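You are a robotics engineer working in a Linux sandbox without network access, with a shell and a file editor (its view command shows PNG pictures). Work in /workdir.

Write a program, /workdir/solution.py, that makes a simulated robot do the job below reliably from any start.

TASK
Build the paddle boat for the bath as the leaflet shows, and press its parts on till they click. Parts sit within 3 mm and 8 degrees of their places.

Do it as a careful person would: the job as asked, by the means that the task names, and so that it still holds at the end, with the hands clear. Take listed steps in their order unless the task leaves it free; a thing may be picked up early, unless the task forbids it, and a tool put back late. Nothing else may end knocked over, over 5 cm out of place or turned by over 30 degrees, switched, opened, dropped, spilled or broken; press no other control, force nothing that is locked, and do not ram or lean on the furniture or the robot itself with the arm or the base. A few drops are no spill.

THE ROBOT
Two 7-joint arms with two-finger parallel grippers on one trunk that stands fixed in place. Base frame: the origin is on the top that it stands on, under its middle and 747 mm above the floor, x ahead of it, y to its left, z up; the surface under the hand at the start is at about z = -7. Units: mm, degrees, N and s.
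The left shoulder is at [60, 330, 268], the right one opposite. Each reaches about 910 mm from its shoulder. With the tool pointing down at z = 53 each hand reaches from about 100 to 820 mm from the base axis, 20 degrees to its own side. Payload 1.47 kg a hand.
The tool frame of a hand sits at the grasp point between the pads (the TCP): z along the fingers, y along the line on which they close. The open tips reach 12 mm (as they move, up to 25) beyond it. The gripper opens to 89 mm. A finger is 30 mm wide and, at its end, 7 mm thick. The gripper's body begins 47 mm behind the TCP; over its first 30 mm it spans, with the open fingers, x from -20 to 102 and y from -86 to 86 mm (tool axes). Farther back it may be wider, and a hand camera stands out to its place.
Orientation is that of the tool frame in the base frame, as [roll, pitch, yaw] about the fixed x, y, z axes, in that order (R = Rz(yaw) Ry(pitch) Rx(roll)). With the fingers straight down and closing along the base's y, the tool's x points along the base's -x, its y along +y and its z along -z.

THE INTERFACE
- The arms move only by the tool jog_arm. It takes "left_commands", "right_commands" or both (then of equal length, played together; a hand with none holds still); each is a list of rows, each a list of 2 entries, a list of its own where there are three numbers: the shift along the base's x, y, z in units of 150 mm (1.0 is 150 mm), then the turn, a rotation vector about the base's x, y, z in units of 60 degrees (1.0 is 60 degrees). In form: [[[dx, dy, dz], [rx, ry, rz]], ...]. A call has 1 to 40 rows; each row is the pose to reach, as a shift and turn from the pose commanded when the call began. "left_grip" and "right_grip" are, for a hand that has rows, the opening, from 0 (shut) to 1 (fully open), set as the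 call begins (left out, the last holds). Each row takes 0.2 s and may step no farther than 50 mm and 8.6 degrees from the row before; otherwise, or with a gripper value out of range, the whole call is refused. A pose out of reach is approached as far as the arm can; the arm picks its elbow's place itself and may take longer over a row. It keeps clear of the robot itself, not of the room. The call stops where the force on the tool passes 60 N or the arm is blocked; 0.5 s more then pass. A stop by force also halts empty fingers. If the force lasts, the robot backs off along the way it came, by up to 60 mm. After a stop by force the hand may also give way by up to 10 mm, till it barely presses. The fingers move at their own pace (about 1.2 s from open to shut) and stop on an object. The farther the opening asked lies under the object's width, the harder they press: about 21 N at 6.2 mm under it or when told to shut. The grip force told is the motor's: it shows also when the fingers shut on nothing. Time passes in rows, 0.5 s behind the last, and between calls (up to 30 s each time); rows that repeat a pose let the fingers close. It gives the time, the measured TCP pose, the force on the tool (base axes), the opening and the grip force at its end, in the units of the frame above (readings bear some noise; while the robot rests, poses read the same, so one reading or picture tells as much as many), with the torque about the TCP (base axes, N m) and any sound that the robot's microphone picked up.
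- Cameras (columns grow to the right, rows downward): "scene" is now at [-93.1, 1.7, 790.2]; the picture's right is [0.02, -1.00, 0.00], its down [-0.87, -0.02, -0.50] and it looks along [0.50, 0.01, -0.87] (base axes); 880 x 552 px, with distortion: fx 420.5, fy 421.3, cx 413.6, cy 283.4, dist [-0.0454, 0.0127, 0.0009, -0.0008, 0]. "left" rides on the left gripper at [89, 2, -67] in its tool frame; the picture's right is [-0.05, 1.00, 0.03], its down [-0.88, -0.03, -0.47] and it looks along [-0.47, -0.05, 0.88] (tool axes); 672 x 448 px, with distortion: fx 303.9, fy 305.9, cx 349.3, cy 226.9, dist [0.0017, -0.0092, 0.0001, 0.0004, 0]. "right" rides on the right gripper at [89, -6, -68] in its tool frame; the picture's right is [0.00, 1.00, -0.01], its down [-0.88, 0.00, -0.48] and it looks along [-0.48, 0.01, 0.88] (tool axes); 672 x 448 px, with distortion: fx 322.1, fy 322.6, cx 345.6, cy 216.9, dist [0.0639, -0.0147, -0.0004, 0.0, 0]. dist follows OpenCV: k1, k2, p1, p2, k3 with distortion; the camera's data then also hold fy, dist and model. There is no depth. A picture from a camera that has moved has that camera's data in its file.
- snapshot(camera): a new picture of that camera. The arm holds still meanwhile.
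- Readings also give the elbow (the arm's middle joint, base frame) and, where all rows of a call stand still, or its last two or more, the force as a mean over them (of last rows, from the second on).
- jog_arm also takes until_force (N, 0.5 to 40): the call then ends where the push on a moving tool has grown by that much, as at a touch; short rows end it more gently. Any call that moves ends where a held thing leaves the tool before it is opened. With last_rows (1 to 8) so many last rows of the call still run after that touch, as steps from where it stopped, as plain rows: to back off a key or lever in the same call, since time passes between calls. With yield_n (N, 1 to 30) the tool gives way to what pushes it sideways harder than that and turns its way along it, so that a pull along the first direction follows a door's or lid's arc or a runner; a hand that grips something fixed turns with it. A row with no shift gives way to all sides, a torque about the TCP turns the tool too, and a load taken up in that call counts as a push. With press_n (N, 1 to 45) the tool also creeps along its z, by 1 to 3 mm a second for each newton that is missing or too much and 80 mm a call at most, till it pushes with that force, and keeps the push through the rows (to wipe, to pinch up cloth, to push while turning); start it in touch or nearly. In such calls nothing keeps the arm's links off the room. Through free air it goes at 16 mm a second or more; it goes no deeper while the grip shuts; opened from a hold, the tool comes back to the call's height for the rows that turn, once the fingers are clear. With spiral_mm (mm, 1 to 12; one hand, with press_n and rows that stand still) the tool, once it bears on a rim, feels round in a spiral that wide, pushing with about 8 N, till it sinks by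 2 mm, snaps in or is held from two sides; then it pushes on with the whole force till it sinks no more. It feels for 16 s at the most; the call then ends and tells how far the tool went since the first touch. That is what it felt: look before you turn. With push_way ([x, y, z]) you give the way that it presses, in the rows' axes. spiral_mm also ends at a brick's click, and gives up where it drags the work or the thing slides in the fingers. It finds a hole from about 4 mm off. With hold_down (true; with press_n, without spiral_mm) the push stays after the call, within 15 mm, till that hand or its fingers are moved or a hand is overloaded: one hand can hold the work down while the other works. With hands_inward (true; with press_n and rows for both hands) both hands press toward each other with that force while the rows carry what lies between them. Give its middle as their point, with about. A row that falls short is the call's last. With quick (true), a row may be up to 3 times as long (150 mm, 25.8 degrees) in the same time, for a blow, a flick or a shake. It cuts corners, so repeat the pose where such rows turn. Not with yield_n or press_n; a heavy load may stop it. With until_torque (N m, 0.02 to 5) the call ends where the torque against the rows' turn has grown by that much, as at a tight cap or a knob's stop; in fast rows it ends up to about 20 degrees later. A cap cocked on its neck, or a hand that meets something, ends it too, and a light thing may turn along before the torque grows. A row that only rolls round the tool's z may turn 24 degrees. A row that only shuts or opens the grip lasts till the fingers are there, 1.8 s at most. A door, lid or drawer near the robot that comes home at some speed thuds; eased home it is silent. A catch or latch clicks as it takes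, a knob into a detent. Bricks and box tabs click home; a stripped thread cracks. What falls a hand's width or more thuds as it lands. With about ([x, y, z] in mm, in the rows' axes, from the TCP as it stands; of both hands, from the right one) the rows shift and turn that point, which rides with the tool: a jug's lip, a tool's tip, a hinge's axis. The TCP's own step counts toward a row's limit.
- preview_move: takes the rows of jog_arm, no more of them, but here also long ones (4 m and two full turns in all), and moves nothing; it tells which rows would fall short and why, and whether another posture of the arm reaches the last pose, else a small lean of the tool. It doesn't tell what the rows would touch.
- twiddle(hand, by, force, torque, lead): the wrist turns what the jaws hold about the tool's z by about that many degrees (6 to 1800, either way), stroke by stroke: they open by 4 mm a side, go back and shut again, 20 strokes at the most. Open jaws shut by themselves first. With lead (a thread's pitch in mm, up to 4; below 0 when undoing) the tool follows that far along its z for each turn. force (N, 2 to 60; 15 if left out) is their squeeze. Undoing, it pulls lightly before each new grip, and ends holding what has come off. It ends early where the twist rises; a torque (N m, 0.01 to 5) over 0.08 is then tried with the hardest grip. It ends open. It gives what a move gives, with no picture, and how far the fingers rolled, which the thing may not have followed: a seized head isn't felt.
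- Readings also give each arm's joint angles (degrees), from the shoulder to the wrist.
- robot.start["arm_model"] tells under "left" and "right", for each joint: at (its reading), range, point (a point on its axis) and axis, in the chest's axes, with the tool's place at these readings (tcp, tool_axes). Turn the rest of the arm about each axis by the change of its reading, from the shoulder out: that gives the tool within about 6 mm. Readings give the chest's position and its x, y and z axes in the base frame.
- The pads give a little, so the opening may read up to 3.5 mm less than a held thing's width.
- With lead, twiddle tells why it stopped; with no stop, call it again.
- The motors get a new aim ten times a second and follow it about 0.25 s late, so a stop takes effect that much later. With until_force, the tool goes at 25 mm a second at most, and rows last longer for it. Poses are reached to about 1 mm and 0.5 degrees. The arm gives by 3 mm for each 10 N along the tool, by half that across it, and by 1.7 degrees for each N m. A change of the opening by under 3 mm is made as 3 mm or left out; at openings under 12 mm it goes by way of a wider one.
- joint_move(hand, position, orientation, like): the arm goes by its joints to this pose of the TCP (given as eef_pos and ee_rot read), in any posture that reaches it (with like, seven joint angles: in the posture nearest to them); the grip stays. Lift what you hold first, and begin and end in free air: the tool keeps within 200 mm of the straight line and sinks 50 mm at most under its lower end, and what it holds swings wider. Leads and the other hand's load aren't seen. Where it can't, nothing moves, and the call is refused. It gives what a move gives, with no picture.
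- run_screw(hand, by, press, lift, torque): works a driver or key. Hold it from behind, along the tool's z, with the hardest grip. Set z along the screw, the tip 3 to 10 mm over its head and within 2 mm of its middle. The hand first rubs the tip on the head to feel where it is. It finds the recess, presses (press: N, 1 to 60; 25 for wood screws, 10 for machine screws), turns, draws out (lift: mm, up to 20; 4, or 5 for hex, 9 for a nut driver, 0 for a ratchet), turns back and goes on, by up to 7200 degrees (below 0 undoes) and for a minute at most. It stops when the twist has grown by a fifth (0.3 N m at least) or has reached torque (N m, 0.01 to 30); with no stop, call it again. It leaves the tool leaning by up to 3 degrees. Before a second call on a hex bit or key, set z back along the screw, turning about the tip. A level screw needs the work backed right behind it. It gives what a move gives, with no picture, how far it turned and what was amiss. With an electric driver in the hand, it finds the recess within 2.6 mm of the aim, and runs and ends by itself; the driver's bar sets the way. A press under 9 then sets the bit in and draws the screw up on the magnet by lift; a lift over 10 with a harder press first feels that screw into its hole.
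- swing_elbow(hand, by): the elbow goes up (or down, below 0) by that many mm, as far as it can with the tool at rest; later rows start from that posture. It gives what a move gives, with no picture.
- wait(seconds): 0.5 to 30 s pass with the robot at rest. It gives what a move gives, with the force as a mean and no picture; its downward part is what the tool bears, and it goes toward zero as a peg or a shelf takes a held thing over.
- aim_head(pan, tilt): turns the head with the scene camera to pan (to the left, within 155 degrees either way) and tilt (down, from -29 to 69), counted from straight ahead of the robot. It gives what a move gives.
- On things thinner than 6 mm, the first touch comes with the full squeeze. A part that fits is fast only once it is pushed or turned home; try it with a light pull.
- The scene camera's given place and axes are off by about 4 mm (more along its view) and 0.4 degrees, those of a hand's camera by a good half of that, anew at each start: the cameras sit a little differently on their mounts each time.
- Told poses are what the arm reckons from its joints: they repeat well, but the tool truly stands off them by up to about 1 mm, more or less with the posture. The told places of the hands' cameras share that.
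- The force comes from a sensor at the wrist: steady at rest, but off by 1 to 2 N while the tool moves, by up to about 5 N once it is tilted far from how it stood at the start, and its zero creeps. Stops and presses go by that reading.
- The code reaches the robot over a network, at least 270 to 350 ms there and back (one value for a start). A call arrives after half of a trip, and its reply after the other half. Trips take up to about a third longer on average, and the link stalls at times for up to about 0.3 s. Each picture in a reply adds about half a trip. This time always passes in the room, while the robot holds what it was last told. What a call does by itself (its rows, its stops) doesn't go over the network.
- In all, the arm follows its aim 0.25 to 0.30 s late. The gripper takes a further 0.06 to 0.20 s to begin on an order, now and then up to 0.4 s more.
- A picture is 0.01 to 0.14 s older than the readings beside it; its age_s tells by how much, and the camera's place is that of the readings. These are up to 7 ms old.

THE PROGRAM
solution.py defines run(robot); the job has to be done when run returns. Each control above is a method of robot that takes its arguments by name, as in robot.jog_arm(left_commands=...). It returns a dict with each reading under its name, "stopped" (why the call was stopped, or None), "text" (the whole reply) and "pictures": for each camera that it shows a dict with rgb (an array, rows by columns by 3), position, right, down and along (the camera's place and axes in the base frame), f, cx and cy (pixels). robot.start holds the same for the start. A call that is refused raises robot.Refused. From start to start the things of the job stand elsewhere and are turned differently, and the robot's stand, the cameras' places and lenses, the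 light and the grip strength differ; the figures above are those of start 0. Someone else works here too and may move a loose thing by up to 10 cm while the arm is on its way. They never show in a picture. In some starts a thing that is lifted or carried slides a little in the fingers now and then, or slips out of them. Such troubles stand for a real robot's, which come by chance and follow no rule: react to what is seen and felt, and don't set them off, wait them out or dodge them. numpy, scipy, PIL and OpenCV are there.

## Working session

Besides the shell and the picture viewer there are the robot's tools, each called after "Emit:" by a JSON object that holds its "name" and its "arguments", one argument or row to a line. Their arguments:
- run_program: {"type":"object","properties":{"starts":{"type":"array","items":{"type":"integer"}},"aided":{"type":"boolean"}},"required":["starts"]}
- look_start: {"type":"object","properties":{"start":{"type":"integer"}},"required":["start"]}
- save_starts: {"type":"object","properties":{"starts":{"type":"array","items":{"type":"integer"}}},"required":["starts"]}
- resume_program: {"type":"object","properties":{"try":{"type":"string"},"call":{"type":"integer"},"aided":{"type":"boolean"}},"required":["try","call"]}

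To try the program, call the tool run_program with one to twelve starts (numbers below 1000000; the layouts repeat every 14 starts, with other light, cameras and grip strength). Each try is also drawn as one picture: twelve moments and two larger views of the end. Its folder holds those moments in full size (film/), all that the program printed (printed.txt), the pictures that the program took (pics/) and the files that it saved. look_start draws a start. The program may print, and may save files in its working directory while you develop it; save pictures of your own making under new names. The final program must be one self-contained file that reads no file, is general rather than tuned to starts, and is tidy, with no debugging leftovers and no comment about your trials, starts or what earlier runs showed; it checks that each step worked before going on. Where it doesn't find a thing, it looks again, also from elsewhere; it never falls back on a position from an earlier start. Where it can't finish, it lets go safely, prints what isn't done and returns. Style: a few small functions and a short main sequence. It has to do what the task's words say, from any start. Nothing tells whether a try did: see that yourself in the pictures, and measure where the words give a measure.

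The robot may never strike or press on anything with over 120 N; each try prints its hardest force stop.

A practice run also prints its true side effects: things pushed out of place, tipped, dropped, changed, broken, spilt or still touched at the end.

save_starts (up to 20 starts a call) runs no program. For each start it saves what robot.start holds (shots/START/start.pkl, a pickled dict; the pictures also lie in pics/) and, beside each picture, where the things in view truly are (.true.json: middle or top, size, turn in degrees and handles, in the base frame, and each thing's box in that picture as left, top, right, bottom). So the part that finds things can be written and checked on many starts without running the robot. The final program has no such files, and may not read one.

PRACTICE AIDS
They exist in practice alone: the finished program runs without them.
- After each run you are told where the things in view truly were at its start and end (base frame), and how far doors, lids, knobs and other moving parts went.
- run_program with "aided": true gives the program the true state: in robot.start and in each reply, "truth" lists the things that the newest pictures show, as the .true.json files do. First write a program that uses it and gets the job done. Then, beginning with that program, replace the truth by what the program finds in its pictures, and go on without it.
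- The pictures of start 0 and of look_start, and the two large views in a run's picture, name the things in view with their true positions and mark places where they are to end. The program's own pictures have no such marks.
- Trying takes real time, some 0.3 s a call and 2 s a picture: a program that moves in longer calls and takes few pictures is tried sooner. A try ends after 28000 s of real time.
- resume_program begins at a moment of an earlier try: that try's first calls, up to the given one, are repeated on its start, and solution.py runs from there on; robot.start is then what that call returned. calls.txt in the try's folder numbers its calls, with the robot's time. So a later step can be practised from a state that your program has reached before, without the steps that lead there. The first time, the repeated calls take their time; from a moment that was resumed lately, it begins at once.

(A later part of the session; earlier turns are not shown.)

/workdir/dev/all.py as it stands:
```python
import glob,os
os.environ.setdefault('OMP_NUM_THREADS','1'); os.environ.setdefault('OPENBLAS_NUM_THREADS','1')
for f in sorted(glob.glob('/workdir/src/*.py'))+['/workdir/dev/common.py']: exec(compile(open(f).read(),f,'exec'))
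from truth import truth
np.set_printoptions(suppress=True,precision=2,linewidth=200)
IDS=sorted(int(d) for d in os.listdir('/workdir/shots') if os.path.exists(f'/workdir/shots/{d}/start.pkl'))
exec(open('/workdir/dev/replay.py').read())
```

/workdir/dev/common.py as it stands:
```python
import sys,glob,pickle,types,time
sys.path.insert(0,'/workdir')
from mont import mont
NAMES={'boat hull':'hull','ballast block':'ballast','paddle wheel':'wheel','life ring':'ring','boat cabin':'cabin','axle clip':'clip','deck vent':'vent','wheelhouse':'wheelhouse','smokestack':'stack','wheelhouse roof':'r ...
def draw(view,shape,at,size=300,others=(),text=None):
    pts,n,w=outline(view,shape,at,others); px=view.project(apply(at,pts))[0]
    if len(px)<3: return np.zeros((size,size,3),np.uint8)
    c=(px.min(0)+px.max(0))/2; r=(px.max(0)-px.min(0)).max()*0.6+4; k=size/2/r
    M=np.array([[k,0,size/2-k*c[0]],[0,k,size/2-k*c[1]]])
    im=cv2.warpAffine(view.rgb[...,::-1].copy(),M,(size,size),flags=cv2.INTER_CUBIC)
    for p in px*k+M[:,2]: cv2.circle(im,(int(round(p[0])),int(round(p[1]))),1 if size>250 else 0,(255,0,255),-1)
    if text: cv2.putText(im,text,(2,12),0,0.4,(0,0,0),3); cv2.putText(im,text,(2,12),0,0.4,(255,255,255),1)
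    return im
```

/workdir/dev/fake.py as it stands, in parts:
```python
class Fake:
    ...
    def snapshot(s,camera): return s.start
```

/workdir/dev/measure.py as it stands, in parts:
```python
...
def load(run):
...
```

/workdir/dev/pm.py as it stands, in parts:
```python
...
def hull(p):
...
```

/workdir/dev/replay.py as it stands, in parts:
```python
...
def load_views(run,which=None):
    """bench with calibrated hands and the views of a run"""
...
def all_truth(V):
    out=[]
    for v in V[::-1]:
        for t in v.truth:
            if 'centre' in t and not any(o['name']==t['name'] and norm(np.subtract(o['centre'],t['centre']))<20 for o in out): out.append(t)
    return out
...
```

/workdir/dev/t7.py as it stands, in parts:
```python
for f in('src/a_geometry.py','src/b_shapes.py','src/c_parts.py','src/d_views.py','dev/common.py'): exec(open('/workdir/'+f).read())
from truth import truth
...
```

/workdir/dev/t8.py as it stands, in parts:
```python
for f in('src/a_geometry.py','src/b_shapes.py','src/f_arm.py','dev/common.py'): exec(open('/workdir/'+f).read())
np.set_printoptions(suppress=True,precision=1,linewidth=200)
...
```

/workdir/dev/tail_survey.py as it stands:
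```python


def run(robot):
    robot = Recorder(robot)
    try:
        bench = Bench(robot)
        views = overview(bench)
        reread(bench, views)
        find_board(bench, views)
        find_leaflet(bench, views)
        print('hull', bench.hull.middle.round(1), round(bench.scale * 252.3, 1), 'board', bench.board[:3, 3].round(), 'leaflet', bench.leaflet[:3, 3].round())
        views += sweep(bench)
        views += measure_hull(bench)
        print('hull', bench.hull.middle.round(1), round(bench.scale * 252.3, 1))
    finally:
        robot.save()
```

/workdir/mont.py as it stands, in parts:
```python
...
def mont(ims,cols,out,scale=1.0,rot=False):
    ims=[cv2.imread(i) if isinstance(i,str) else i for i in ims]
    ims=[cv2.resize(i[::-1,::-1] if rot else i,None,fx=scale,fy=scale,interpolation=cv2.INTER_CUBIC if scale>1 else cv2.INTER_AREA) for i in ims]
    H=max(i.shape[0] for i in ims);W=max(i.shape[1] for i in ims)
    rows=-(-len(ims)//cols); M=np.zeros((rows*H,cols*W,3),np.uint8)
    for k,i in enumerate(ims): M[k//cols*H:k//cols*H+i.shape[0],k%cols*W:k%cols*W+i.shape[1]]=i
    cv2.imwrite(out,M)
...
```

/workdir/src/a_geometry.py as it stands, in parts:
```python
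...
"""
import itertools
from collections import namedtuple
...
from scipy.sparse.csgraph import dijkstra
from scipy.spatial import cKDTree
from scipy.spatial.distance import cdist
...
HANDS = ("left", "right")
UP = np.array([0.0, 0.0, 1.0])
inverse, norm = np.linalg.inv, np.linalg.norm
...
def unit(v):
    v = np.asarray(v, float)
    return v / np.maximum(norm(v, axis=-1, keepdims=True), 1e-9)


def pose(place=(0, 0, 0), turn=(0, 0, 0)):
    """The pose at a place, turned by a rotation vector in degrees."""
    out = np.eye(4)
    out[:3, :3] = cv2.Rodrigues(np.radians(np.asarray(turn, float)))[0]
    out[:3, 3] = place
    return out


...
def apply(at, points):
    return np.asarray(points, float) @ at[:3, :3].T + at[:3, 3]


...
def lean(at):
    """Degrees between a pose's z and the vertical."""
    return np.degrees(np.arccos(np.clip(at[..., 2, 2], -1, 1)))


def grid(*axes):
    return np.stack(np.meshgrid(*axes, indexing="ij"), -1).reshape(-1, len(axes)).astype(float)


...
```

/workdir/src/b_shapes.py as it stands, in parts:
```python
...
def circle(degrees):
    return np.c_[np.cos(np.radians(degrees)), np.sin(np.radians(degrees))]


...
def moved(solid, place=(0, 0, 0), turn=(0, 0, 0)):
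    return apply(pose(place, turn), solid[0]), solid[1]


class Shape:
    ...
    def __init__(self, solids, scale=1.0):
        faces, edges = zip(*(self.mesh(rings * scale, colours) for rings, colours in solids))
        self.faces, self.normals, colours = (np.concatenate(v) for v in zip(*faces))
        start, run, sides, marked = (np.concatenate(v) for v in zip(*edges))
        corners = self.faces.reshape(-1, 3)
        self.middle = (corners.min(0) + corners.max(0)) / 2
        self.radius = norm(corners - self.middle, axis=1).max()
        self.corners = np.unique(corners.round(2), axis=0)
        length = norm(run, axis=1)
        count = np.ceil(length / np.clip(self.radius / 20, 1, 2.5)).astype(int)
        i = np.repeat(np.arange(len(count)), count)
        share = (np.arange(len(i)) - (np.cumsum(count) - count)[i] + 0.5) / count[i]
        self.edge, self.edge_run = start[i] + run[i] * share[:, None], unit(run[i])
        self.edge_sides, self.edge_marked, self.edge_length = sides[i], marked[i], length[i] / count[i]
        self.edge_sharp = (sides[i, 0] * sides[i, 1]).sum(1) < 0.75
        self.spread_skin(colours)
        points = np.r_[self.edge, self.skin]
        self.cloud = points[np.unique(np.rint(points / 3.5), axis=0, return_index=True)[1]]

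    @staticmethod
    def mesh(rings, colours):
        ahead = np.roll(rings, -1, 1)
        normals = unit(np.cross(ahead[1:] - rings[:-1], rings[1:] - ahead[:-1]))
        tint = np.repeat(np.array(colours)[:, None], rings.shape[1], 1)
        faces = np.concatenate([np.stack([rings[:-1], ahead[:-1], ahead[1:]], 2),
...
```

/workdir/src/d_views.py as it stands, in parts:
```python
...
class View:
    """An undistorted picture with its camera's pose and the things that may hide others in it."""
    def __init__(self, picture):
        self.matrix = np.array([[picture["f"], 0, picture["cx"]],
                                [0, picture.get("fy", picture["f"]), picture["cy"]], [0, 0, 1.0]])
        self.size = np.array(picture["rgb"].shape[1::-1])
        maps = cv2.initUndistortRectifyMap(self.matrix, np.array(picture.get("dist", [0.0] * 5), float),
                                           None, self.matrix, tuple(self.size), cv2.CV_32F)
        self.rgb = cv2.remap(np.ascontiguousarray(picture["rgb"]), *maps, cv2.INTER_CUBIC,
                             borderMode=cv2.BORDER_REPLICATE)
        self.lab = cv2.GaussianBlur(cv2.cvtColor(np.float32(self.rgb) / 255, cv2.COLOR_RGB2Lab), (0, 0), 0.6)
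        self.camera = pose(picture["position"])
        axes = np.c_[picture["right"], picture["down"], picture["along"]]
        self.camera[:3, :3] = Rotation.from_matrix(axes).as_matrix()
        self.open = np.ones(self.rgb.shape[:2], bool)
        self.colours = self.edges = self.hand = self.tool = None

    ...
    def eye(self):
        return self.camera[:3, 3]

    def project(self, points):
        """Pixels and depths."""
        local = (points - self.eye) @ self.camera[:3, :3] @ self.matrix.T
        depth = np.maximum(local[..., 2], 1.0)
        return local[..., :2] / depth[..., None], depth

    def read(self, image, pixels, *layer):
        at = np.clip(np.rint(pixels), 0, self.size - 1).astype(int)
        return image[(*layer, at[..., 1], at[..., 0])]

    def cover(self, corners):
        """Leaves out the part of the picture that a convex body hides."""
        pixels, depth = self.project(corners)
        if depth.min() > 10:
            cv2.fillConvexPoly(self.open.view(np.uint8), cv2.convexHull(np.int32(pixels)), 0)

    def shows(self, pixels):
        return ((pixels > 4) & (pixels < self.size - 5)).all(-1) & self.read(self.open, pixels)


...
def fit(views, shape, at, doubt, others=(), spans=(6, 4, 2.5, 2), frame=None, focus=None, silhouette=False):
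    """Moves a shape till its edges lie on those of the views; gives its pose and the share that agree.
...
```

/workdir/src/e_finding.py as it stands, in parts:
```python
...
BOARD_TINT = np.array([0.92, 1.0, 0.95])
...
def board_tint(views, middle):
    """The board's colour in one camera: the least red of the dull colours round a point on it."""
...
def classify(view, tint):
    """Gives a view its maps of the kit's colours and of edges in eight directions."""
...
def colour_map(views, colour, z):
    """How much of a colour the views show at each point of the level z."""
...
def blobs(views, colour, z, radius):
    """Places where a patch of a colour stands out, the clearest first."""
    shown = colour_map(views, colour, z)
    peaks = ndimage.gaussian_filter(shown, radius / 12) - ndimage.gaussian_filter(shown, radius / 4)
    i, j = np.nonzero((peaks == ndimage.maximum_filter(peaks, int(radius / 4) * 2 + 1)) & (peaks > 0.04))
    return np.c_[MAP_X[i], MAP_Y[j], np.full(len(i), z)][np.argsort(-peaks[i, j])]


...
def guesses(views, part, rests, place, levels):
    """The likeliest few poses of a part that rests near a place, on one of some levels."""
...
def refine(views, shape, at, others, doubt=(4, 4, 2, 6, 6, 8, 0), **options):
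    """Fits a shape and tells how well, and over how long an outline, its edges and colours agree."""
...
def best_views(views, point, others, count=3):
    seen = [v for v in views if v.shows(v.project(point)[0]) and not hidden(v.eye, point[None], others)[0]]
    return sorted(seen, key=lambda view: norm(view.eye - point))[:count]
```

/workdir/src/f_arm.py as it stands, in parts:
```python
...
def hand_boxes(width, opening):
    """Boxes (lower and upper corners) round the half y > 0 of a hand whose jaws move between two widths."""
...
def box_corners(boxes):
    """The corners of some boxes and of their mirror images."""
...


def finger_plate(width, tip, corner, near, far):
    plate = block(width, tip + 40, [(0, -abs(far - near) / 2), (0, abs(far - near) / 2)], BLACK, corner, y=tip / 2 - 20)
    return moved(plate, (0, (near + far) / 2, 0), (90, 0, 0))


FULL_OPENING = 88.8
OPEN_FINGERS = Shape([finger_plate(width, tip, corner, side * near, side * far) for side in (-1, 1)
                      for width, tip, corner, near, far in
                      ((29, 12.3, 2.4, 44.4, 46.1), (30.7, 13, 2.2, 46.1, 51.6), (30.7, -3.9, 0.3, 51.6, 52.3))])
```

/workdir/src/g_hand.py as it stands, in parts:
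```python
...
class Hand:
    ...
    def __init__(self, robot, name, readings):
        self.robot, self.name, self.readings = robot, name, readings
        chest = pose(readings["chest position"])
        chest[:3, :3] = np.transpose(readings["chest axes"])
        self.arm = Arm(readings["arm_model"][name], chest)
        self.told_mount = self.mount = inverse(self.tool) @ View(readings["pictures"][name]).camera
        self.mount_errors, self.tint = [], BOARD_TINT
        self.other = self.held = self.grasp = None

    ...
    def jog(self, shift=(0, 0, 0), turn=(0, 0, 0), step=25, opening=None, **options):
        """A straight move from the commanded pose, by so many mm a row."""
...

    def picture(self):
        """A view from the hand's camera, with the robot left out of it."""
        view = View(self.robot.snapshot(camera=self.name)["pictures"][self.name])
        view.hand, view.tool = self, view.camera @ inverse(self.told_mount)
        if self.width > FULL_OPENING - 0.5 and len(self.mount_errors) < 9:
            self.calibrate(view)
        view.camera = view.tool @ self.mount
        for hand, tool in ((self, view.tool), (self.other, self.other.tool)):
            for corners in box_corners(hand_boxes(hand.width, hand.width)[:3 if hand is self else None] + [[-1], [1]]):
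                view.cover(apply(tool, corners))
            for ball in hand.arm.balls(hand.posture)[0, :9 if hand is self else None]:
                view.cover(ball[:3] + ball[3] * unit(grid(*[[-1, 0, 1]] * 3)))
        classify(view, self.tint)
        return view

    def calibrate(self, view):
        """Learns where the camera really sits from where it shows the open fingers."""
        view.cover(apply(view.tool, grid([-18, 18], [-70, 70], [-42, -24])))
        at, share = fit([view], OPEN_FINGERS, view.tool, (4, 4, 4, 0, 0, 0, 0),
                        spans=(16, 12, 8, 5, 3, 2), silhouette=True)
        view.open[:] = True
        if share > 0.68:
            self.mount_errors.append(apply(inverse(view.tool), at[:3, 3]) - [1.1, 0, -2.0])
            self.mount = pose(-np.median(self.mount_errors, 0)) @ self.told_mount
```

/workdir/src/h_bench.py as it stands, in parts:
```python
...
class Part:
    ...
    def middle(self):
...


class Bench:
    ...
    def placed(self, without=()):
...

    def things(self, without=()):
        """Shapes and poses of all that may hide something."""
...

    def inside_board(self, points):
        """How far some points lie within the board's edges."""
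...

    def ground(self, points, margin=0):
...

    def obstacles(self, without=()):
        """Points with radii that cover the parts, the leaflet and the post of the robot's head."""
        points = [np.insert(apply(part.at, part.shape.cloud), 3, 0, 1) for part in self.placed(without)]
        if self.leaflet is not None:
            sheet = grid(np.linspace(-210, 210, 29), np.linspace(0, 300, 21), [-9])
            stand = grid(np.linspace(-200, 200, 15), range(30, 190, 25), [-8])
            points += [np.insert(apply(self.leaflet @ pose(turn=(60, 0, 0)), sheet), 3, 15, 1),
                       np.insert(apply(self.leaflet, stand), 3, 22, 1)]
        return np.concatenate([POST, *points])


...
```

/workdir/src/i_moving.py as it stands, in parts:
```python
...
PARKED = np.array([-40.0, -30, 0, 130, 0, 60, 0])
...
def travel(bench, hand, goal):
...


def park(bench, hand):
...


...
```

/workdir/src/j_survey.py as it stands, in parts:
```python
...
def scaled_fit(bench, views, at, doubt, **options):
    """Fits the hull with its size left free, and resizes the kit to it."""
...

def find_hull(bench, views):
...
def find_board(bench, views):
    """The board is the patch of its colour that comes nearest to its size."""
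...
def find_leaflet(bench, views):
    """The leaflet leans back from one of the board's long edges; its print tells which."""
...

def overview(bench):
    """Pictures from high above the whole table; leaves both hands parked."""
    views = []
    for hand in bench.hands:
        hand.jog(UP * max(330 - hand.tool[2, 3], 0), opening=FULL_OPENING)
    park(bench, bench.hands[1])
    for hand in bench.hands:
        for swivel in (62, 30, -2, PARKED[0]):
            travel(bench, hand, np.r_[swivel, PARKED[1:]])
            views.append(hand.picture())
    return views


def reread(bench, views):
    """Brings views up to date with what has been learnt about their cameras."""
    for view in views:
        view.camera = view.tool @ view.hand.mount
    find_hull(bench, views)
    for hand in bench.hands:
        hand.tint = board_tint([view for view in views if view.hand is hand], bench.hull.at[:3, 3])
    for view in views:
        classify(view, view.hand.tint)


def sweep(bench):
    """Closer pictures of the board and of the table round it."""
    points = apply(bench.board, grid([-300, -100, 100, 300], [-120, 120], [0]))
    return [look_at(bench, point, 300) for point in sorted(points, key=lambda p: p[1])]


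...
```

View /workdir/v/a.png

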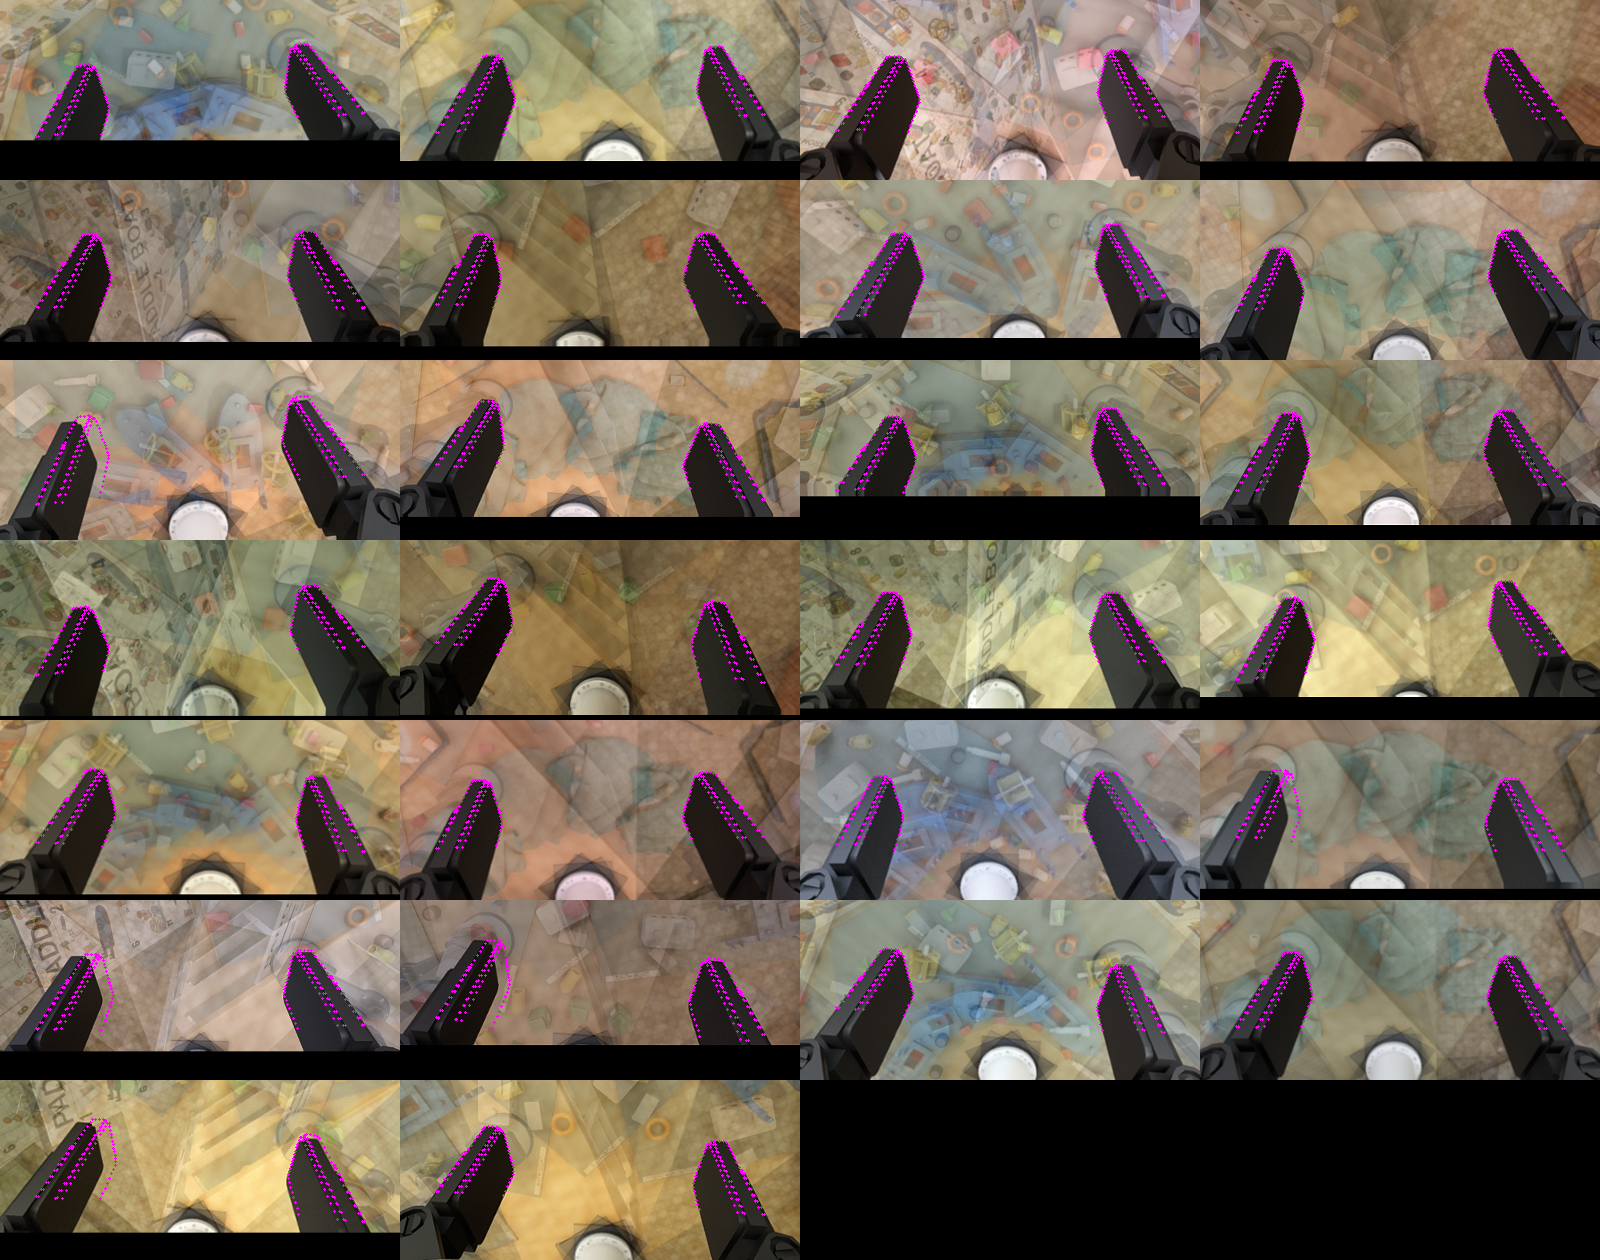

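```bash
cd /workdir && python3 - <<'E'
import re
p='src/g_hand.py'; s=open(p).read()
a=s.index('    def picture(self):')
s=s[:a]+'''    def picture(self):
        view = View(self.robot.snapshot(camera=self.name)["pictures"][self.name])
        view.hand, view.tool = self, view.camera @ inverse(self.told_mount)
        for hand, tool in ((self, view.tool), (self.other, self.other.tool)):
            boxes = hand_boxes(hand.width, hand.width)[:3 if hand is self else None]
            balls = hand.arm.balls(hand.posture)[0, :9 if hand is self else None]
            view.robot += list(apply(tool, box_corners(boxes + [[-1], [1]])))
            view.robot += [ball[:3] + ball[3] * unit(grid(*[[-1, 0, 1]] * 3)) for ball in balls]
        return self.develop(view)

    def develop(self, view):
        """Applies what is known of the camera to one of its views, and leaves the robot out of it."""
        view.camera = view.tool @ self.mount
        view.cover(view.robot)
        classify(view, self.tint)
        return view

    def calibrate(self, views):
        """Learns where the camera really sits from the open fingers, which stay sharp in a blend of views."""
        blend = copy.copy(views[0])
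        blend.camera, blend.lab = self.told_mount, np.mean([view.lab for view in views], axis=0)
        blend.cover([grid([-18, 18], [-70, 70], [-42, -24])])
        fits = [fit([blend], OPEN_FINGERS, pose(shift), (4, 4, 4, 0, 0, 0, 0), spans=(12, 8, 5, 3, 2, 2),
                    silhouette=True) for shift in grid([-3, 3], [-4, 0, 4], [-3, 3])]
        at, share = max(fits, key=lambda pair: pair[1])
        if share > 0.5:
            self.mount = inverse(at) @ self.told_mount
'''
s=s.replace('self.mount_errors, self.tint = [], BOARD_TINT','self.tint = BOARD_TINT')
open(p,'w').write(s)
p='src/a_geometry.py'; s=open(p).read(); s=s.replace('import itertools','import copy\nimport itertools'); open(p,'w').write(s)
p='src/d_views.py'; s=open(p).read()
a=s.index('    def cover(self'); b=s.index('    def shows(')
s=s[:a]+'''    def cover(self, bodies):
        """Leaves out the parts of the picture that some convex bodies hide."""
        self.open = np.ones(self.rgb.shape[:2], bool)
        for pixels, depth in map(self.project, bodies):
            if depth.min() > 10:
                cv2.fillConvexPoly(self.open.view(np.uint8), cv2.convexHull(np.int32(pixels)), 0)

'''+s[b:]
s=s.replace('''        self.open = np.ones(self.rgb.shape[:2], bool)
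        self.colours = self.edges''','''        self.open, self.robot = np.ones(self.rgb.shape[:2], bool), []
        self.colours = self.edges''')
open(p,'w').write(s)
p='src/f_arm.py'; s=open(p).read()
s=s.replace('return moved(plate, (0, (near + far) / 2, 0), (90, 0, 0))','return moved(plate, (1.1, (near + far) / 2, -2.0), (90, 0, 0))')
open(p,'w').write(s)
p='src/j_survey.py'; s=open(p).read()
a=s.index('def overview'); b=s.index('def sweep')
s=s[:a]+'''def overview(bench):
    """Pictures from high above the whole table; leaves both hands parked."""
    views = []
    for hand in bench.hands:
        hand.jog(UP * max(330 - hand.tool[2, 3], 0), opening=FULL_OPENING)
    park(bench, bench.hands[1])
    for hand in bench.hands:
        for swivel, wrist in ((62, 60), (30, 60), (22, 30), (-2, 60), (-40, 60)):
            travel(bench, hand, np.r_[swivel, PARKED[1:5], wrist, 0])
            views.append(hand.picture())
    return views


def learn_cameras(bench, views):
    """Finds each camera's true place and its colour cast."""
    for hand in bench.hands:
        hand.calibrate([view for view in views if view.hand is hand])
    find_hull(bench, [view.hand.develop(view) for view in views])
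    for hand in bench.hands:
        hand.tint = board_tint([view for view in views if view.hand is hand], bench.hull.at[:3, 3])
    for view in views:
        view.hand.develop(view)


'''+s[b:]
open(p,'w').write(s)
E
sed -i 's/reread(/learn_cameras(/' dev/tail_survey.py
cat > dev/t16.py <<'E'
exec(open('/workdir/dev/all.py').read())
for run in sorted(os.path.basename(d) for d in glob.glob('runs/009*')+glob.glob('runs/010*')):
    b,V=load_views(run); t0=time.time(); learn_cameras(b,V[:8]); dt=time.time()-t0
    T=all_truth(V); t=[t for t in T if t['name']=='boat hull'][0]
    s=f"{run} {dt:.1f}s {[(h.told_mount-h.mount)[:3,3].round(1) for h in b.hands]} ov {(b.hull.middle-t['centre']).round(1)} {b.scale*252.3-t['size'][0]:.1f}"
    if len(V)>16:
        for v in V[16:]: v.hand.develop(v)
        scaled_fit(b, V[16:], b.hull.at, (4, 4, 4, 1, 1, 3, 3), spans=(9, 6, 4, 3, 2, 2)); s+=f" close {(b.hull.middle-t['centre']).round(1)} {b.scale*252.3-t['size'][0]:.1f}"
    print(s)
E
python3 dev/t16.py
```

```text
009_start13 3.7s [array([-1. , -1.1,  3.9]), array([-3.1, -1.5,  2.1])] ov [ 1.  -0.2  0.5] -0.8 close [ 0.5 -0.8 -1.6] 1.4
009_start4 3.7s [array([ 0.1, -1.5,  3.1]), array([ 1.1, -1.5, -0.7])] ov [2.1 1.2 0.2] -0.3 close [ 0.3  0.5 -1.1] 2.4
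010_start0 2.7s [array([ 0.5, -2.4,  2.8]), array([-1. ,  1.4,  1. ])] ov [1.3 0.1 2.3] -2.4 close [-0.1  0.5 -1.7] 1.0
010_start1 3.8s [array([1.5, 0.8, 4.3]), array([ 1. , -1.8, -2.4])] ov [-0.2  0.6  1.7] -1.2 close [-0.6 -0.1 -0.1] -0.3
010_start10 3.8s [array([ 1.3, -3.1,  1.2]), array([-0.5,  0.7, -0.7])] ov [ 0.9  0.6 -0.7] -0.6 close [ 0.3 -0.6 -1.1] 1.8
010_start11 3.1s [array([ 0.1, -0.2,  1.5]), array([ 1.4, -0.6,  0.8])] ov [ 1.2 -0.6 -2.3] 0.5 close [ 0.1 -0.8 -2.1] 2.0
010_start12 2.7s [array([-0.4,  1.1, -1.8]), array([0.3, 0.1, 0.2])] ov [-0.5  1.5  1.2] -2.8 close [-0.5  1.2  0.3] 0.8
010_start2 2.7s [array([ 0.5, -2.1,  0. ]), array([-1.7,  0.1,  5.8])] ov [ 1.4 -0.9  2.4] -1.5
010_start3 3.3s [array([-2.6, -0.3,  4.9]), array([-2.3,  0.7,  0.7])] ov [-0.1  0.3  1.3] -1.0 close [0.1 0.4 0.4] -0.2
010_start5 3.7s [array([ 1.3, -0.6,  0.1]), array([ 0.3, -2.3, -2.2])] ov [-0.3  0.2  1.5] -0.2 close [-0.4 -0.2 -0. ] 0.7
010_start6 2.9s [array([ 3. , -2.6,  0.5]), array([ 0.9, -3.9,  1.8])] ov [ 2.1  0.5 -1. ] -0.5 close [-0.8  0.1 -2. ] 2.3
010_start7 3.3s [array([ 1.7, -1.5, -2.6]), array([-0.2,  0.1,  1.9])] ov [ 0.3  1.2 -1.2] 0.1 close [ 0.5  0.9 -0. ] 0.5
010_start8 2.6s [array([ 2.7, -1.6, -1.8]), array([-0.1,  0.4,  1.9])] ov [1.2 0.7 5.4] -3.7
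```

```bash
cd /workdir && cat >> src/j_survey.py <<'E'


def matches_near(bench, views, part, place, rests):
    """The ways in which a part may be lying near a place."""
    others = bench.things([part])
    near = best_views(views, place, others)
    if not near:
        return []
    levels = np.unique([bench.ground(place, margin) for margin in (-30, 30)])
    return [refine(near, part.shape, at, others) for at in guesses(near, part, rests, place, levels)]


def taken(bench, part, at):
    """Whether a part in this pose would be inside another one."""
    for other in bench.placed([part]):
        local = apply(inverse(other.at) @ at, part.shape.cloud)
        if other.shape.holds(local).mean() > 0.15:
            return True
    return False


def find_parts(bench, views, wanted):
    """Gives each of the wanted parts its best match that no better one has claimed."""
    found = []
    for part in {part.name: part for part in wanted}.values():
        places = blobs(views, part.kind.colour, bench.board[2, 3] + 14, min(part.shape.radius, 30))
        places = [place for place in places if bench.in_the_open(place)][:7]
        found += [(part.name, match) for place in places
                  for match in matches_near(bench, views, part, place, part.kind.rests)]
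    for name, match in sorted(found, key=lambda pair: -pair[1].evidence):
        part = next((part for part in wanted if part.name == name and part.at is None), None)
        if part and match.evidence > 0 and not taken(bench, part, match.at):
            part.at = match.at
            part.match = match
    return found
E
python3 - <<'E'
p='/workdir/src/b_shapes.py'; s=open(p).read()
s=s.replace('''        self.cloud = points[np.unique(np.rint(points / 3.5), axis=0, return_index=True)[1]]
''','''        self.cloud = points[np.unique(np.rint(points / 3.5), axis=0, return_index=True)[1]]
        self.planes = ConvexHull(self.corners).equations

    def holds(self, points):
        """Which points lie within the shape's convex hull."""
        return (points @ self.planes[:, :3].T + self.planes[:, 3]).max(1) < 0
''')
open(p,'w').write(s)
p='/workdir/src/a_geometry.py'; s=open(p).read(); s=s.replace('import cKDTree','import ConvexHull, cKDTree'); open(p,'w').write(s)
p='/workdir/src/h_bench.py'; s=open(p).read()
s=s.replace('''    def obstacles(self, without=()):''','''    def in_the_open(self, place):
        """Whether a loose part could lie at a place: near the board and not in or behind something else."""
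        points = np.concatenate([self.obstacles(), *(hand.arm.balls(hand.posture)[0, :1] for hand in self.hands)])
        along, behind, _ = apply(inverse(self.leaflet), place)
        return (self.inside_board(place) > -260 and (behind < 0 or abs(along) > 230)
                and (norm(points[:, :3] - place, axis=1) - points[:, 3]).min() > 3)

    def obstacles(self, without=()):''')
open(p,'w').write(s)
E
cat >> dev/common.py <<'E'
def truth_error(part,T):
    ts=[t for t in T if NAMES.get(t['name'])==part.name]
    if not ts or part.at is None: return None,None
    mid=part.shape.middle.copy()
    if part.name=='duck': mid[0]=0
    c=apply(part.at,mid); t=min(ts,key=lambda t:norm(c-t['centre']))
    return c-t['centre'],t
def survey_offline(run):
    b,V=load_views(run); n=8 if run<'011' else 10
    learn_cameras(b,V[:n]); find_board(b,V[:n]); find_leaflet(b,V[:n])
    for v in V[n:]: v.hand.develop(v)
    scaled_fit(b, V[n+8:n+11], b.hull.at, (4, 4, 4, 1, 1, 3, 3), spans=(9, 6, 4, 3, 2, 2)); b.board[2,3]=b.hull.at[2,3]
    return b,V[:n+11]
E
cat > dev/t17.py <<'E'
exec(open('/workdir/dev/all.py').read())
for run in sys.argv[1:]:
    b,V=survey_offline(run); T=all_truth(V); t0=time.time(); found=find_parts(b,V,b.parts[1:]); print('==',run,round(time.time()-t0),'s'); ims=[]; out=[]
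    for p in b.parts[1:]:
        e,t=truth_error(p,T)
        if p.at is None: print(p.name,'MISSING',[t['centre'] for t in T if NAMES.get(t['name'])==p.name]); continue
        rival=max([m.share for n,m in found if n==p.name and all(norm(apply(m.at,p.shape.middle)-q.middle)>15 for q in b.placed() if q.name==n)],default=0)
        out.append(f"{p.name} {norm(e) if e is not None else -1:.1f}{' !!' if e is not None and norm(e)>3 else ''} {p.match.share:.2f}/{rival:.2f} L{lean(p.at):.0f}")
        ims.append(draw(best_views(V,p.middle,b.things([p]))[0],p.shape,p.at,106,text=p.name))
    print('; '.join(out)); mont(ims,15,f'v/d_{run}.png')
E
python3 dev/t17.py 010_start0 010_start1 & python3 dev/t17.py 010_start6 009_start13; wait; python3 mont.py v/a.png 1 1 0 v/d_*.png
```

```text
== 010_start0 40 s
ring MISSING [[348.0, 84.0, 6.0]]
crown MISSING [[288.0, 107.0, 8.0]]
ballast 2.2 0.58/0.36 L1; cabin 1.8 0.47/0.32 L1; wheel 4.0 !! 0.58/0.08 L0; clip 1.4 0.74/0.37 L2; clip 1.3 0.67/0.37 L89; vent 2.4 0.64/0.39 L84; vent 2.3 0.68/0.39 L84; stack 2.5 0.69/0.39 L90; wheelhouse 2.2 0.49/0.08 L2; roof 6.7 !! 0.76/0.27 L4; duck 2.1 0.77/0.36 L99; mast 2.5 0.78/0.33 L95; flag 2.8 0.64/0.30 L91
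== 010_start1 37 s
ring MISSING [[476.0, 353.0, 12.0]]
mast MISSING [[528.0, 182.0, 15.0]]
ballast 0.9 0.67/0.52 L1; cabin 0.7 0.56/0.13 L2; wheel 1.0 0.69/0.06 L0; clip 0.8 0.78/0.36 L1; clip 0.6 0.70/0.36 L2; vent 0.6 0.60/0.25 L86; vent 1.1 0.65/0.25 L79; stack 0.3 0.78/0.41 L90; wheelhouse 1.0 0.67/0.22 L11; crown 0.4 0.78/0.37 L1; roof 0.4 0.80/0.44 L2; duck 0.8 0.76/0.37 L98; flag 1.2 0.68/0.37 L91
== 010_start6 44 s
crown MISSING [[382.0, -31.0, 10.0]]
ballast 2.4 0.50/0.41 L2; cabin 2.6 0.52/0.50 L1; wheel 1.6 0.58/0.11 L1; clip 2.2 0.75/0.34 L2; clip 2.1 0.72/0.34 L1; vent 2.5 0.73/0.21 L89; vent 2.1 0.61/0.21 L86; stack 2.4 0.50/0.32 L89; wheelhouse 3.0 0.52/0.13 L2; ring 2.3 0.54/0.14 L1; roof 3.1 !! 0.60/0.17 L8; duck 2.3 0.64/0.38 L99; mast 5.2 !! 0.56/0.39 L95; flag 2.0 0.74/0.27 L90
== 009_start13 48 s
ring MISSING [[441.0, 480.0, 5.0]]
crown MISSING [[158.0, 452.0, 7.0]]
ballast 0.2 0.66/0.39 L0; cabin 0.9 0.52/0.32 L1; wheel 1.4 0.61/0.09 L0; clip 1.9 0.73/0.40 L1; clip 2.0 0.67/0.40 L2; vent 1.5 0.72/0.20 L83; vent 1.8 0.78/0.20 L87; stack 0.8 0.84/0.42 L89; wheelhouse 1.5 0.65/0.12 L1; roof 1.1 0.69/0.22 L6; duck 1.0 0.71/0.43 L99; mast 5.7 !! 0.58/0.33 L102; flag 2.0 0.65/0.30 L90
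```

View /workdir/v/a.png

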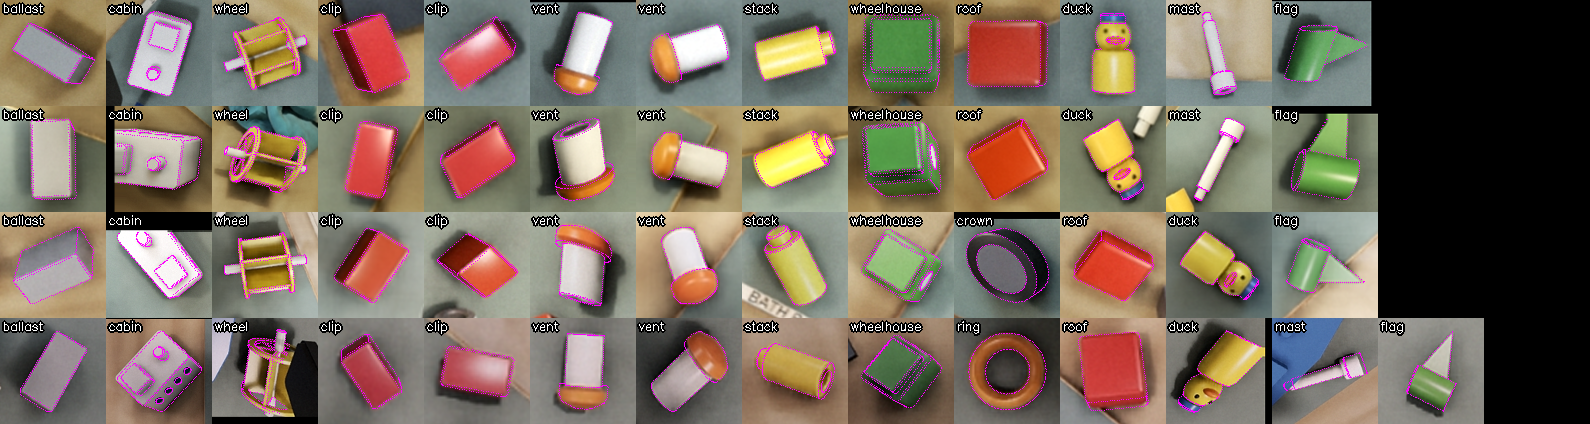

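```bash
cd /workdir && cat > dev/t18.py <<'E'
exec(open('/workdir/dev/all.py').read())
for run in sys.argv[1:]:
    b,V=survey_offline(run); T=all_truth(V); found=find_parts(b,V,b.parts[1:]); obs=[]
    for p in b.parts[1:]:
        if p.at is None:
            ts=[t['centre'] for t in T if NAMES.get(t['name'])==p.name]
            print(run,p.name,'MISSING',ts,sorted([(round(m.share,2),round(min(norm(apply(m.at,p.shape.middle)-c) for c in ts))) for n,m in found if n==p.name and ts])[::-1][:3])
    for k,p in enumerate(b.parts):
        e,t=truth_error(p,T)
        if e is None: continue
        if norm(e)>4: print(run,p.name,'ERR',e.round(1),lean(p.at).round(),t.get('tilt')); continue
        for v in V:
            if v.shows(v.project(p.middle)[0]):
                fr=v.camera.copy(); fr[:3,3]=p.middle
                at,sh=fit([v],p.shape,p.at,(5,5,0,0,0,0,0),b.things([p]),frame=fr)
                obs.append((k,p.name,HANDS.index(v.hand.name),v.n,v.tool,apply(inverse(v.tool),apply(at,p.shape.middle)),sh,p.middle-e))
    pickle.dump((obs,[h.mount for h in b.hands]),open(f'v/obs_{run}.pkl','wb'))
E
python3 dev/t18.py 010_start0 010_start1 010_start3 010_start5 010_start7 009_start4 & python3 dev/t18.py 010_start6 009_start13 010_start10 010_start11 010_start12; wait
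```

```text
010_start6 crown MISSING [[382.0, -31.0, 10.0]] [(np.float64(0.42), 635), (np.float64(0.4), 636), (np.float64(0.36), 635)]
010_start6 mast ERR [ 1.7 -3.4 -3.6] 95.0 95
009_start13 ring MISSING [[441.0, 480.0, 5.0]] [(np.float64(0.14), 375), (np.float64(0.06), 613), (np.float64(0.05), 609)]
009_start13 crown MISSING [[158.0, 452.0, 7.0]] [(np.float64(0.37), 43), (np.float64(0.3), 163), (np.float64(0.28), 65)]
009_start13 mast ERR [ 1.7 -1.1  5.3] 102.0 101
010_start10 ballast MISSING [[232.0, 552.0, 13.0]] [(np.float64(0.39), 277), (np.float64(0.38), 292), (np.float64(0.38), 287)]
010_start10 wheel MISSING [[208.0, 176.0, 28.0]] [(np.float64(0.36), 2), (np.float64(0.29), 622), (np.float64(0.29), 3)]
010_start10 vent MISSING [[373.0, -95.0, 8.0], [426.0, -42.0, 8.0]] [(np.float64(0.66), 2), (np.float64(0.25), 624), (np.float64(0.18), 726)]
010_start10 ring MISSING [[506.0, 573.0, 10.0]] [(np.float64(0.13), 114), (np.float64(0.11), 420), (np.float64(0.1), 474)]
010_start10 crown ERR [-524.4  -70.7   -2. ] 85.0 0
010_start11 clip MISSING [[166.0, 343.0, 14.0], [167.0, 219.0, 14.0]] [(np.float64(0.69), 2), (np.float64(0.66), 3), (np.float64(0.56), 2)]
010_start11 crown MISSING [[450.0, 433.0, 14.0]] [(np.float64(0.31), 468), (np.float64(0.22), 483), (np.float64(0.21), 474)]
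010_start12 crown ERR [ 723.1 -358.1    0.6] 87.0 0
010_start0 ring MISSING [[348.0, 84.0, 6.0]] [(np.float64(0.33), 743), (np.float64(0.17), 267), (np.float64(0.16), 704)]
010_start0 crown MISSING [[288.0, 107.0, 8.0]] [(np.float64(0.43), 320), (np.float64(0.33), 246), (np.float64(0.3), 316)]
010_start0 wheel ERR [ 3.9  0.6 -1. ] 0.0 180
010_start0 roof ERR [ 0.4 -1.  -6.6] 4.0 0
010_start1 ring MISSING [[476.0, 353.0, 12.0]] [(np.float64(0.16), 381), (np.float64(0.15), 379), (np.float64(0.14), 671)]
010_start1 mast MISSING [[528.0, 182.0, 15.0]] [(np.float64(0.2), 263), (np.float64(0.2), 261), (np.float64(0.19), 266)]
010_start3 ring MISSING [[479.0, 574.0, 7.0]] [(np.float64(0.15), 622), (np.float64(0.13), 765), (np.float64(0.1), 737)]
010_start3 crown MISSING [[379.0, 574.0, 8.0]] [(np.float64(0.42), 412), (np.float64(0.37), 406), (np.float64(0.3), 476)]
010_start5 ballast MISSING [[505.0, 452.0, 21.0]] [(np.float64(0.35), 95), (np.float64(0.35), 75), (np.float64(0.33), 90)]
010_start5 crown MISSING [[268.0, 572.0, 12.0]] [(np.float64(0.3), 391), (np.float64(0.25), 398), (np.float64(0.25), 315)]
010_start7 vent MISSING [[175.0, 60.0, 9.0], [374.0, 237.0, 13.0]] [(np.float64(0.25), 588), (np.float64(0.19), 625), (np.float64(0.19), 544)]
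010_start7 vent MISSING [[175.0, 60.0, 9.0], [374.0, 237.0, 13.0]] [(np.float64(0.25), 588), (np.float64(0.19), 625), (np.float64(0.19), 544)]
010_start7 ring MISSING [[351.0, 450.0, 9.0]] [(np.float64(0.21), 655), (np.float64(0.21), 491), (np.float64(0.17), 425)]
010_start7 crown MISSING [[125.0, 478.0, 3.0]] [(np.float64(0.2), 219), (np.float64(0.19), 834), (np.float64(0.19), 670)]
009_start4 crown MISSING [[329.0, 102.0, 7.0]] [(np.float64(0.34), 457), (np.float64(0.29), 450), (np.float64(0.26), 524)]
```

```bash
cd /workdir && cat > dev/t19.py <<'E'
exec(open('/workdir/dev/all.py').read())
from scipy.optimize import least_squares
R=[]
for f in sorted(glob.glob('v/obs_*.pkl')):
    obs,mounts=pickle.load(open(f,'rb')); obs=[o for o in obs if o[6]>0.55]
    h=np.bincount([o[2] for o in obs]).argmax(); obs=[o for o in obs if o[2]==h and o[1] not in('wheel','flag','mast')]
    K=np.array([o[0] for o in obs]); TL=np.array([o[4] for o in obs]); P=np.array([o[5] for o in obs]); TR=np.array([o[7] for o in obs]); eye=mounts[h][:3,3]; D=norm(P-eye,axis=1)
    def rays(x):
        C=pose(x[:3],x[3:6]); e=(TL@np.r_[apply(C,eye),1])[:,:3]; d=np.einsum('nij,nj->ni',TL[:,:3,:3],unit(P-eye)@C[:3,:3].T); return e,np.eye(3)-d[:,:,None]*d[:,None]
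    def rt(x):
        e,A=rays(x); return (np.einsum('nij,nj->ni',A,TR+x[6:9]-e)*(250/D)[:,None]).ravel()
    def tri(x):
        e,A=rays(x); A=A*(250/D)[:,None,None]**2; X=np.zeros((16,3))
        for k in set(K): X[k]=np.linalg.lstsq(A[K==k].sum(0),np.einsum('nij,nj->i',A[K==k],e[K==k]),rcond=None)[0]
        return X[K]
    def rb(x):
        e,A=rays(x); return (np.einsum('nij,nj->ni',A,tri(x)-e)*(250/D)[:,None]).ravel()
    a=least_squares(lambda x:np.r_[rt(x),x[6:]*0.3],np.zeros(9),loss='soft_l1',f_scale=.5)
    c=least_squares(lambda x:np.r_[rb(x),x[:3]*0.1],np.zeros(6),loss='soft_l1',f_scale=.5)
    d=least_squares(lambda x:np.r_[rb(x),x[:3]*3,x[3:]*2],np.zeros(6),loss='soft_l1',f_scale=.5)
    med=lambda r:np.median(norm(r.reshape(-1,3),axis=1)).round(2)
    print(f[6:-4],h,len(obs),'truth',a.x,med(rt(a.x)),'| free',c.x,med(rb(0*c.x)),med(rb(c.x)))
    print('      rot',d.x,med(rb(d.x)),'err0',np.median(tri(0*d.x)-TR,0),'free',np.median(tri(c.x)-TR,0),'rot',np.median(tri(d.x)-TR,0)); R.append(np.r_[a.x,c.x])
print(np.mean(R,0));print(np.std(R,0))
E
python3 dev/t19.py
```

```text
009_start13 0 67 truth [-0.87 -0.14 -0.15 -0.06  0.01 -0.04  0.45 -0.38  0.4 ] 0.34 | free [-0.81 -0.06  0.46 -0.06  0.   -0.01] 0.28 0.15
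      rot [-0.4  -0.02  0.03 -0.06 -0.03 -0.01] 0.17 err0 [ 0.51 -0.44 -0.45] free [ 0.48 -0.57 -0.56] rot [ 0.53 -0.59 -0.26]
009_start4 1 70 truth [-0.51  0.18  0.61  0.13 -0.22 -0.04  0.59  0.36  0.07] 0.23 | free [-0.42  0.16  0.61  0.13 -0.23 -0.05] 0.63 0.15
      rot [-0.08  0.03  0.05  0.09 -0.25 -0.07] 0.16 err0 [ 0.72  0.95 -0.26] free [0.62 0.33 0.04] rot [0.64 0.22 0.49]
010_start0 1 55 truth [-1.37  0.47  0.28  0.12 -0.17  0.05 -0.26  0.2  -0.23] 0.29 | free [-1.25  0.63  0.15  0.15 -0.19  0.07] 0.56 0.16
      rot [-0.39  0.13  0.01  0.1  -0.33  0.03] 0.21 err0 [ 0.31  1.12 -0.54] free [-0.08  0.21 -0.09] rot [-0.26  0.26  0.28]
010_start1 0 60 truth [-0.65 -0.32  0.13 -0.04  0.18 -0.11 -0.24  0.04  0.29] 0.24 | free [-0.8  -0.24 -0.35  0.02  0.22 -0.12] 0.24 0.11
      rot [-0.31 -0.08 -0.01  0.02  0.14 -0.1 ] 0.15 err0 [-0.43  0.01  0.84] free [-0.35  0.15  0.97] rot [-0.23  0.07  0.52]
010_start10 0 51 truth [-0.92 -0.5   0.66 -0.28 -0.12  0.02  0.4   0.07  0.04] 0.32 | free [-0.96 -0.34  0.55 -0.24 -0.11  0.02] 0.59 0.13
      rot [-0.33 -0.09  0.01 -0.21 -0.17  0.05] 0.19 err0 [ 0.85  0.03 -0.5 ] free [0.44 0.02 0.14] rot [0.41 0.05 0.78]
010_start11 0 75 truth [-0.67 -0.03  0.11  0.06 -0.25  0.06  0.31 -0.32 -0.05] 0.23 | free [-0.71 -0.03  0.51  0.04 -0.26  0.07] 0.51 0.14
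      rot [-0.35 -0.01  0.04  0.04 -0.27  0.07] 0.17 err0 [-0.02 -0.61 -1.82] free [ 0.22 -0.24 -0.46] rot [ 0.25 -0.3  -0.34]
010_start12 1 84 truth [-0.91  0.41  0.23  0.01 -0.16  0.02  0.75  0.32  0.21] 0.3 | free [-0.87  0.1   0.53 -0.02 -0.22 -0.  ] 0.54 0.19
      rot [-0.24  0.04  0.07 -0.03 -0.28 -0.01] 0.2 err0 [0.43 1.14 0.26] free [0.63 0.54 0.14] rot [0.6  0.57 0.59]
010_start3 0 78 truth [-0.46  0.53  0.59  0.32  0.06 -0.16  0.08  0.02  0.26] 0.32 | free [-0.43  0.32  0.23  0.3   0.11 -0.17] 0.4 0.12
      rot [-0.17  0.1   0.02  0.25  0.09 -0.18] 0.16 err0 [-0.03  0.06  0.96] free [ 0.18 -0.03  0.38] rot [ 0.26 -0.05  0.54]
010_start5 0 77 truth [-0.73  0.09  0.22  0.07  0.06 -0.06 -0.48 -0.03  0.18] 0.26 | free [-0.8   0.3   0.3   0.07  0.08 -0.02] 0.24 0.15
      rot [-0.34  0.08  0.03  0.04  0.04 -0.03] 0.2 err0 [-0.3   0.02  0.18] free [-0.22 -0.13 -0.  ] rot [-0.27 -0.05  0.23]
010_start6 1 78 truth [-0.81  0.43 -0.48  0.1  -0.28 -0.12  0.09  0.    0.85] 0.23 | free [-0.81  0.35 -0.21  0.09 -0.29 -0.12] 0.96 0.16
      rot [-0.47  0.12 -0.02  0.05 -0.37 -0.14] 0.18 err0 [-0.38  0.74 -0.74] free [ 0.05 -0.02  0.49] rot [-0.1  -0.    0.31]
010_start7 0 61 truth [-0.57  0.47 -0.15 -0.16 -0.18  0.16 -0.14  0.26  0.46] 0.27 | free [-0.58  0.33  0.04 -0.19 -0.17  0.12] 0.62 0.1
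      rot [-0.26  0.17 -0.02 -0.21 -0.2   0.1 ] 0.14 err0 [-0.02  0.9  -0.78] free [-0.14  0.41  0.06] rot [-0.12  0.39  0.03]
[-0.77  0.15  0.19  0.03 -0.1  -0.02  0.14  0.05  0.23 -0.77  0.14  0.26  0.03 -0.1  -0.02]
[0.24 0.34 0.34 0.15 0.14 0.09 0.37 0.23 0.27 0.23 0.28 0.31 0.14 0.16 0.09]
```

```bash
cd /workdir && sed -i 's/(1.1, (near + far) \/ 2, -2.0)/(0.3, (near + far) \/ 2, -1.8)/' src/f_arm.py && cat > dev/t20.py <<'E'
exec(open('/workdir/dev/all.py').read())
ims=[]
for run in sys.argv[1:]:
    b,V=survey_offline(run); T=all_truth(V)
    for name in ('ring','crown','ballast','mast'):
        part=next(p for p in b.parts if p.name==name)
        m=cv2.cvtColor(np.uint8(255*colour_map(V,part.kind.colour,b.board[2,3]+14)),cv2.COLOR_GRAY2BGR)
        pl=[p for p in blobs(V, part.kind.colour, b.board[2, 3] + 14, min(part.shape.radius, 30)) if b.in_the_open(p)][:7]
        px=lambda p:(int((p[1]+900)/4),int((p[0]+40)/4))
        for p in pl: cv2.circle(m,px(p),5,(0,0,255),1)
        for t in T:
            if NAMES.get(t['name'])==name: cv2.circle(m,px(t['centre']),9,(0,255,0),1)
        ims.append(m[::-1,::-1][:,:400])
mont(ims,4,'v/a.png')
E
python3 dev/t20.py 010_start0 010_start7 010_start10 010_start1
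```

```text
(no output)
```

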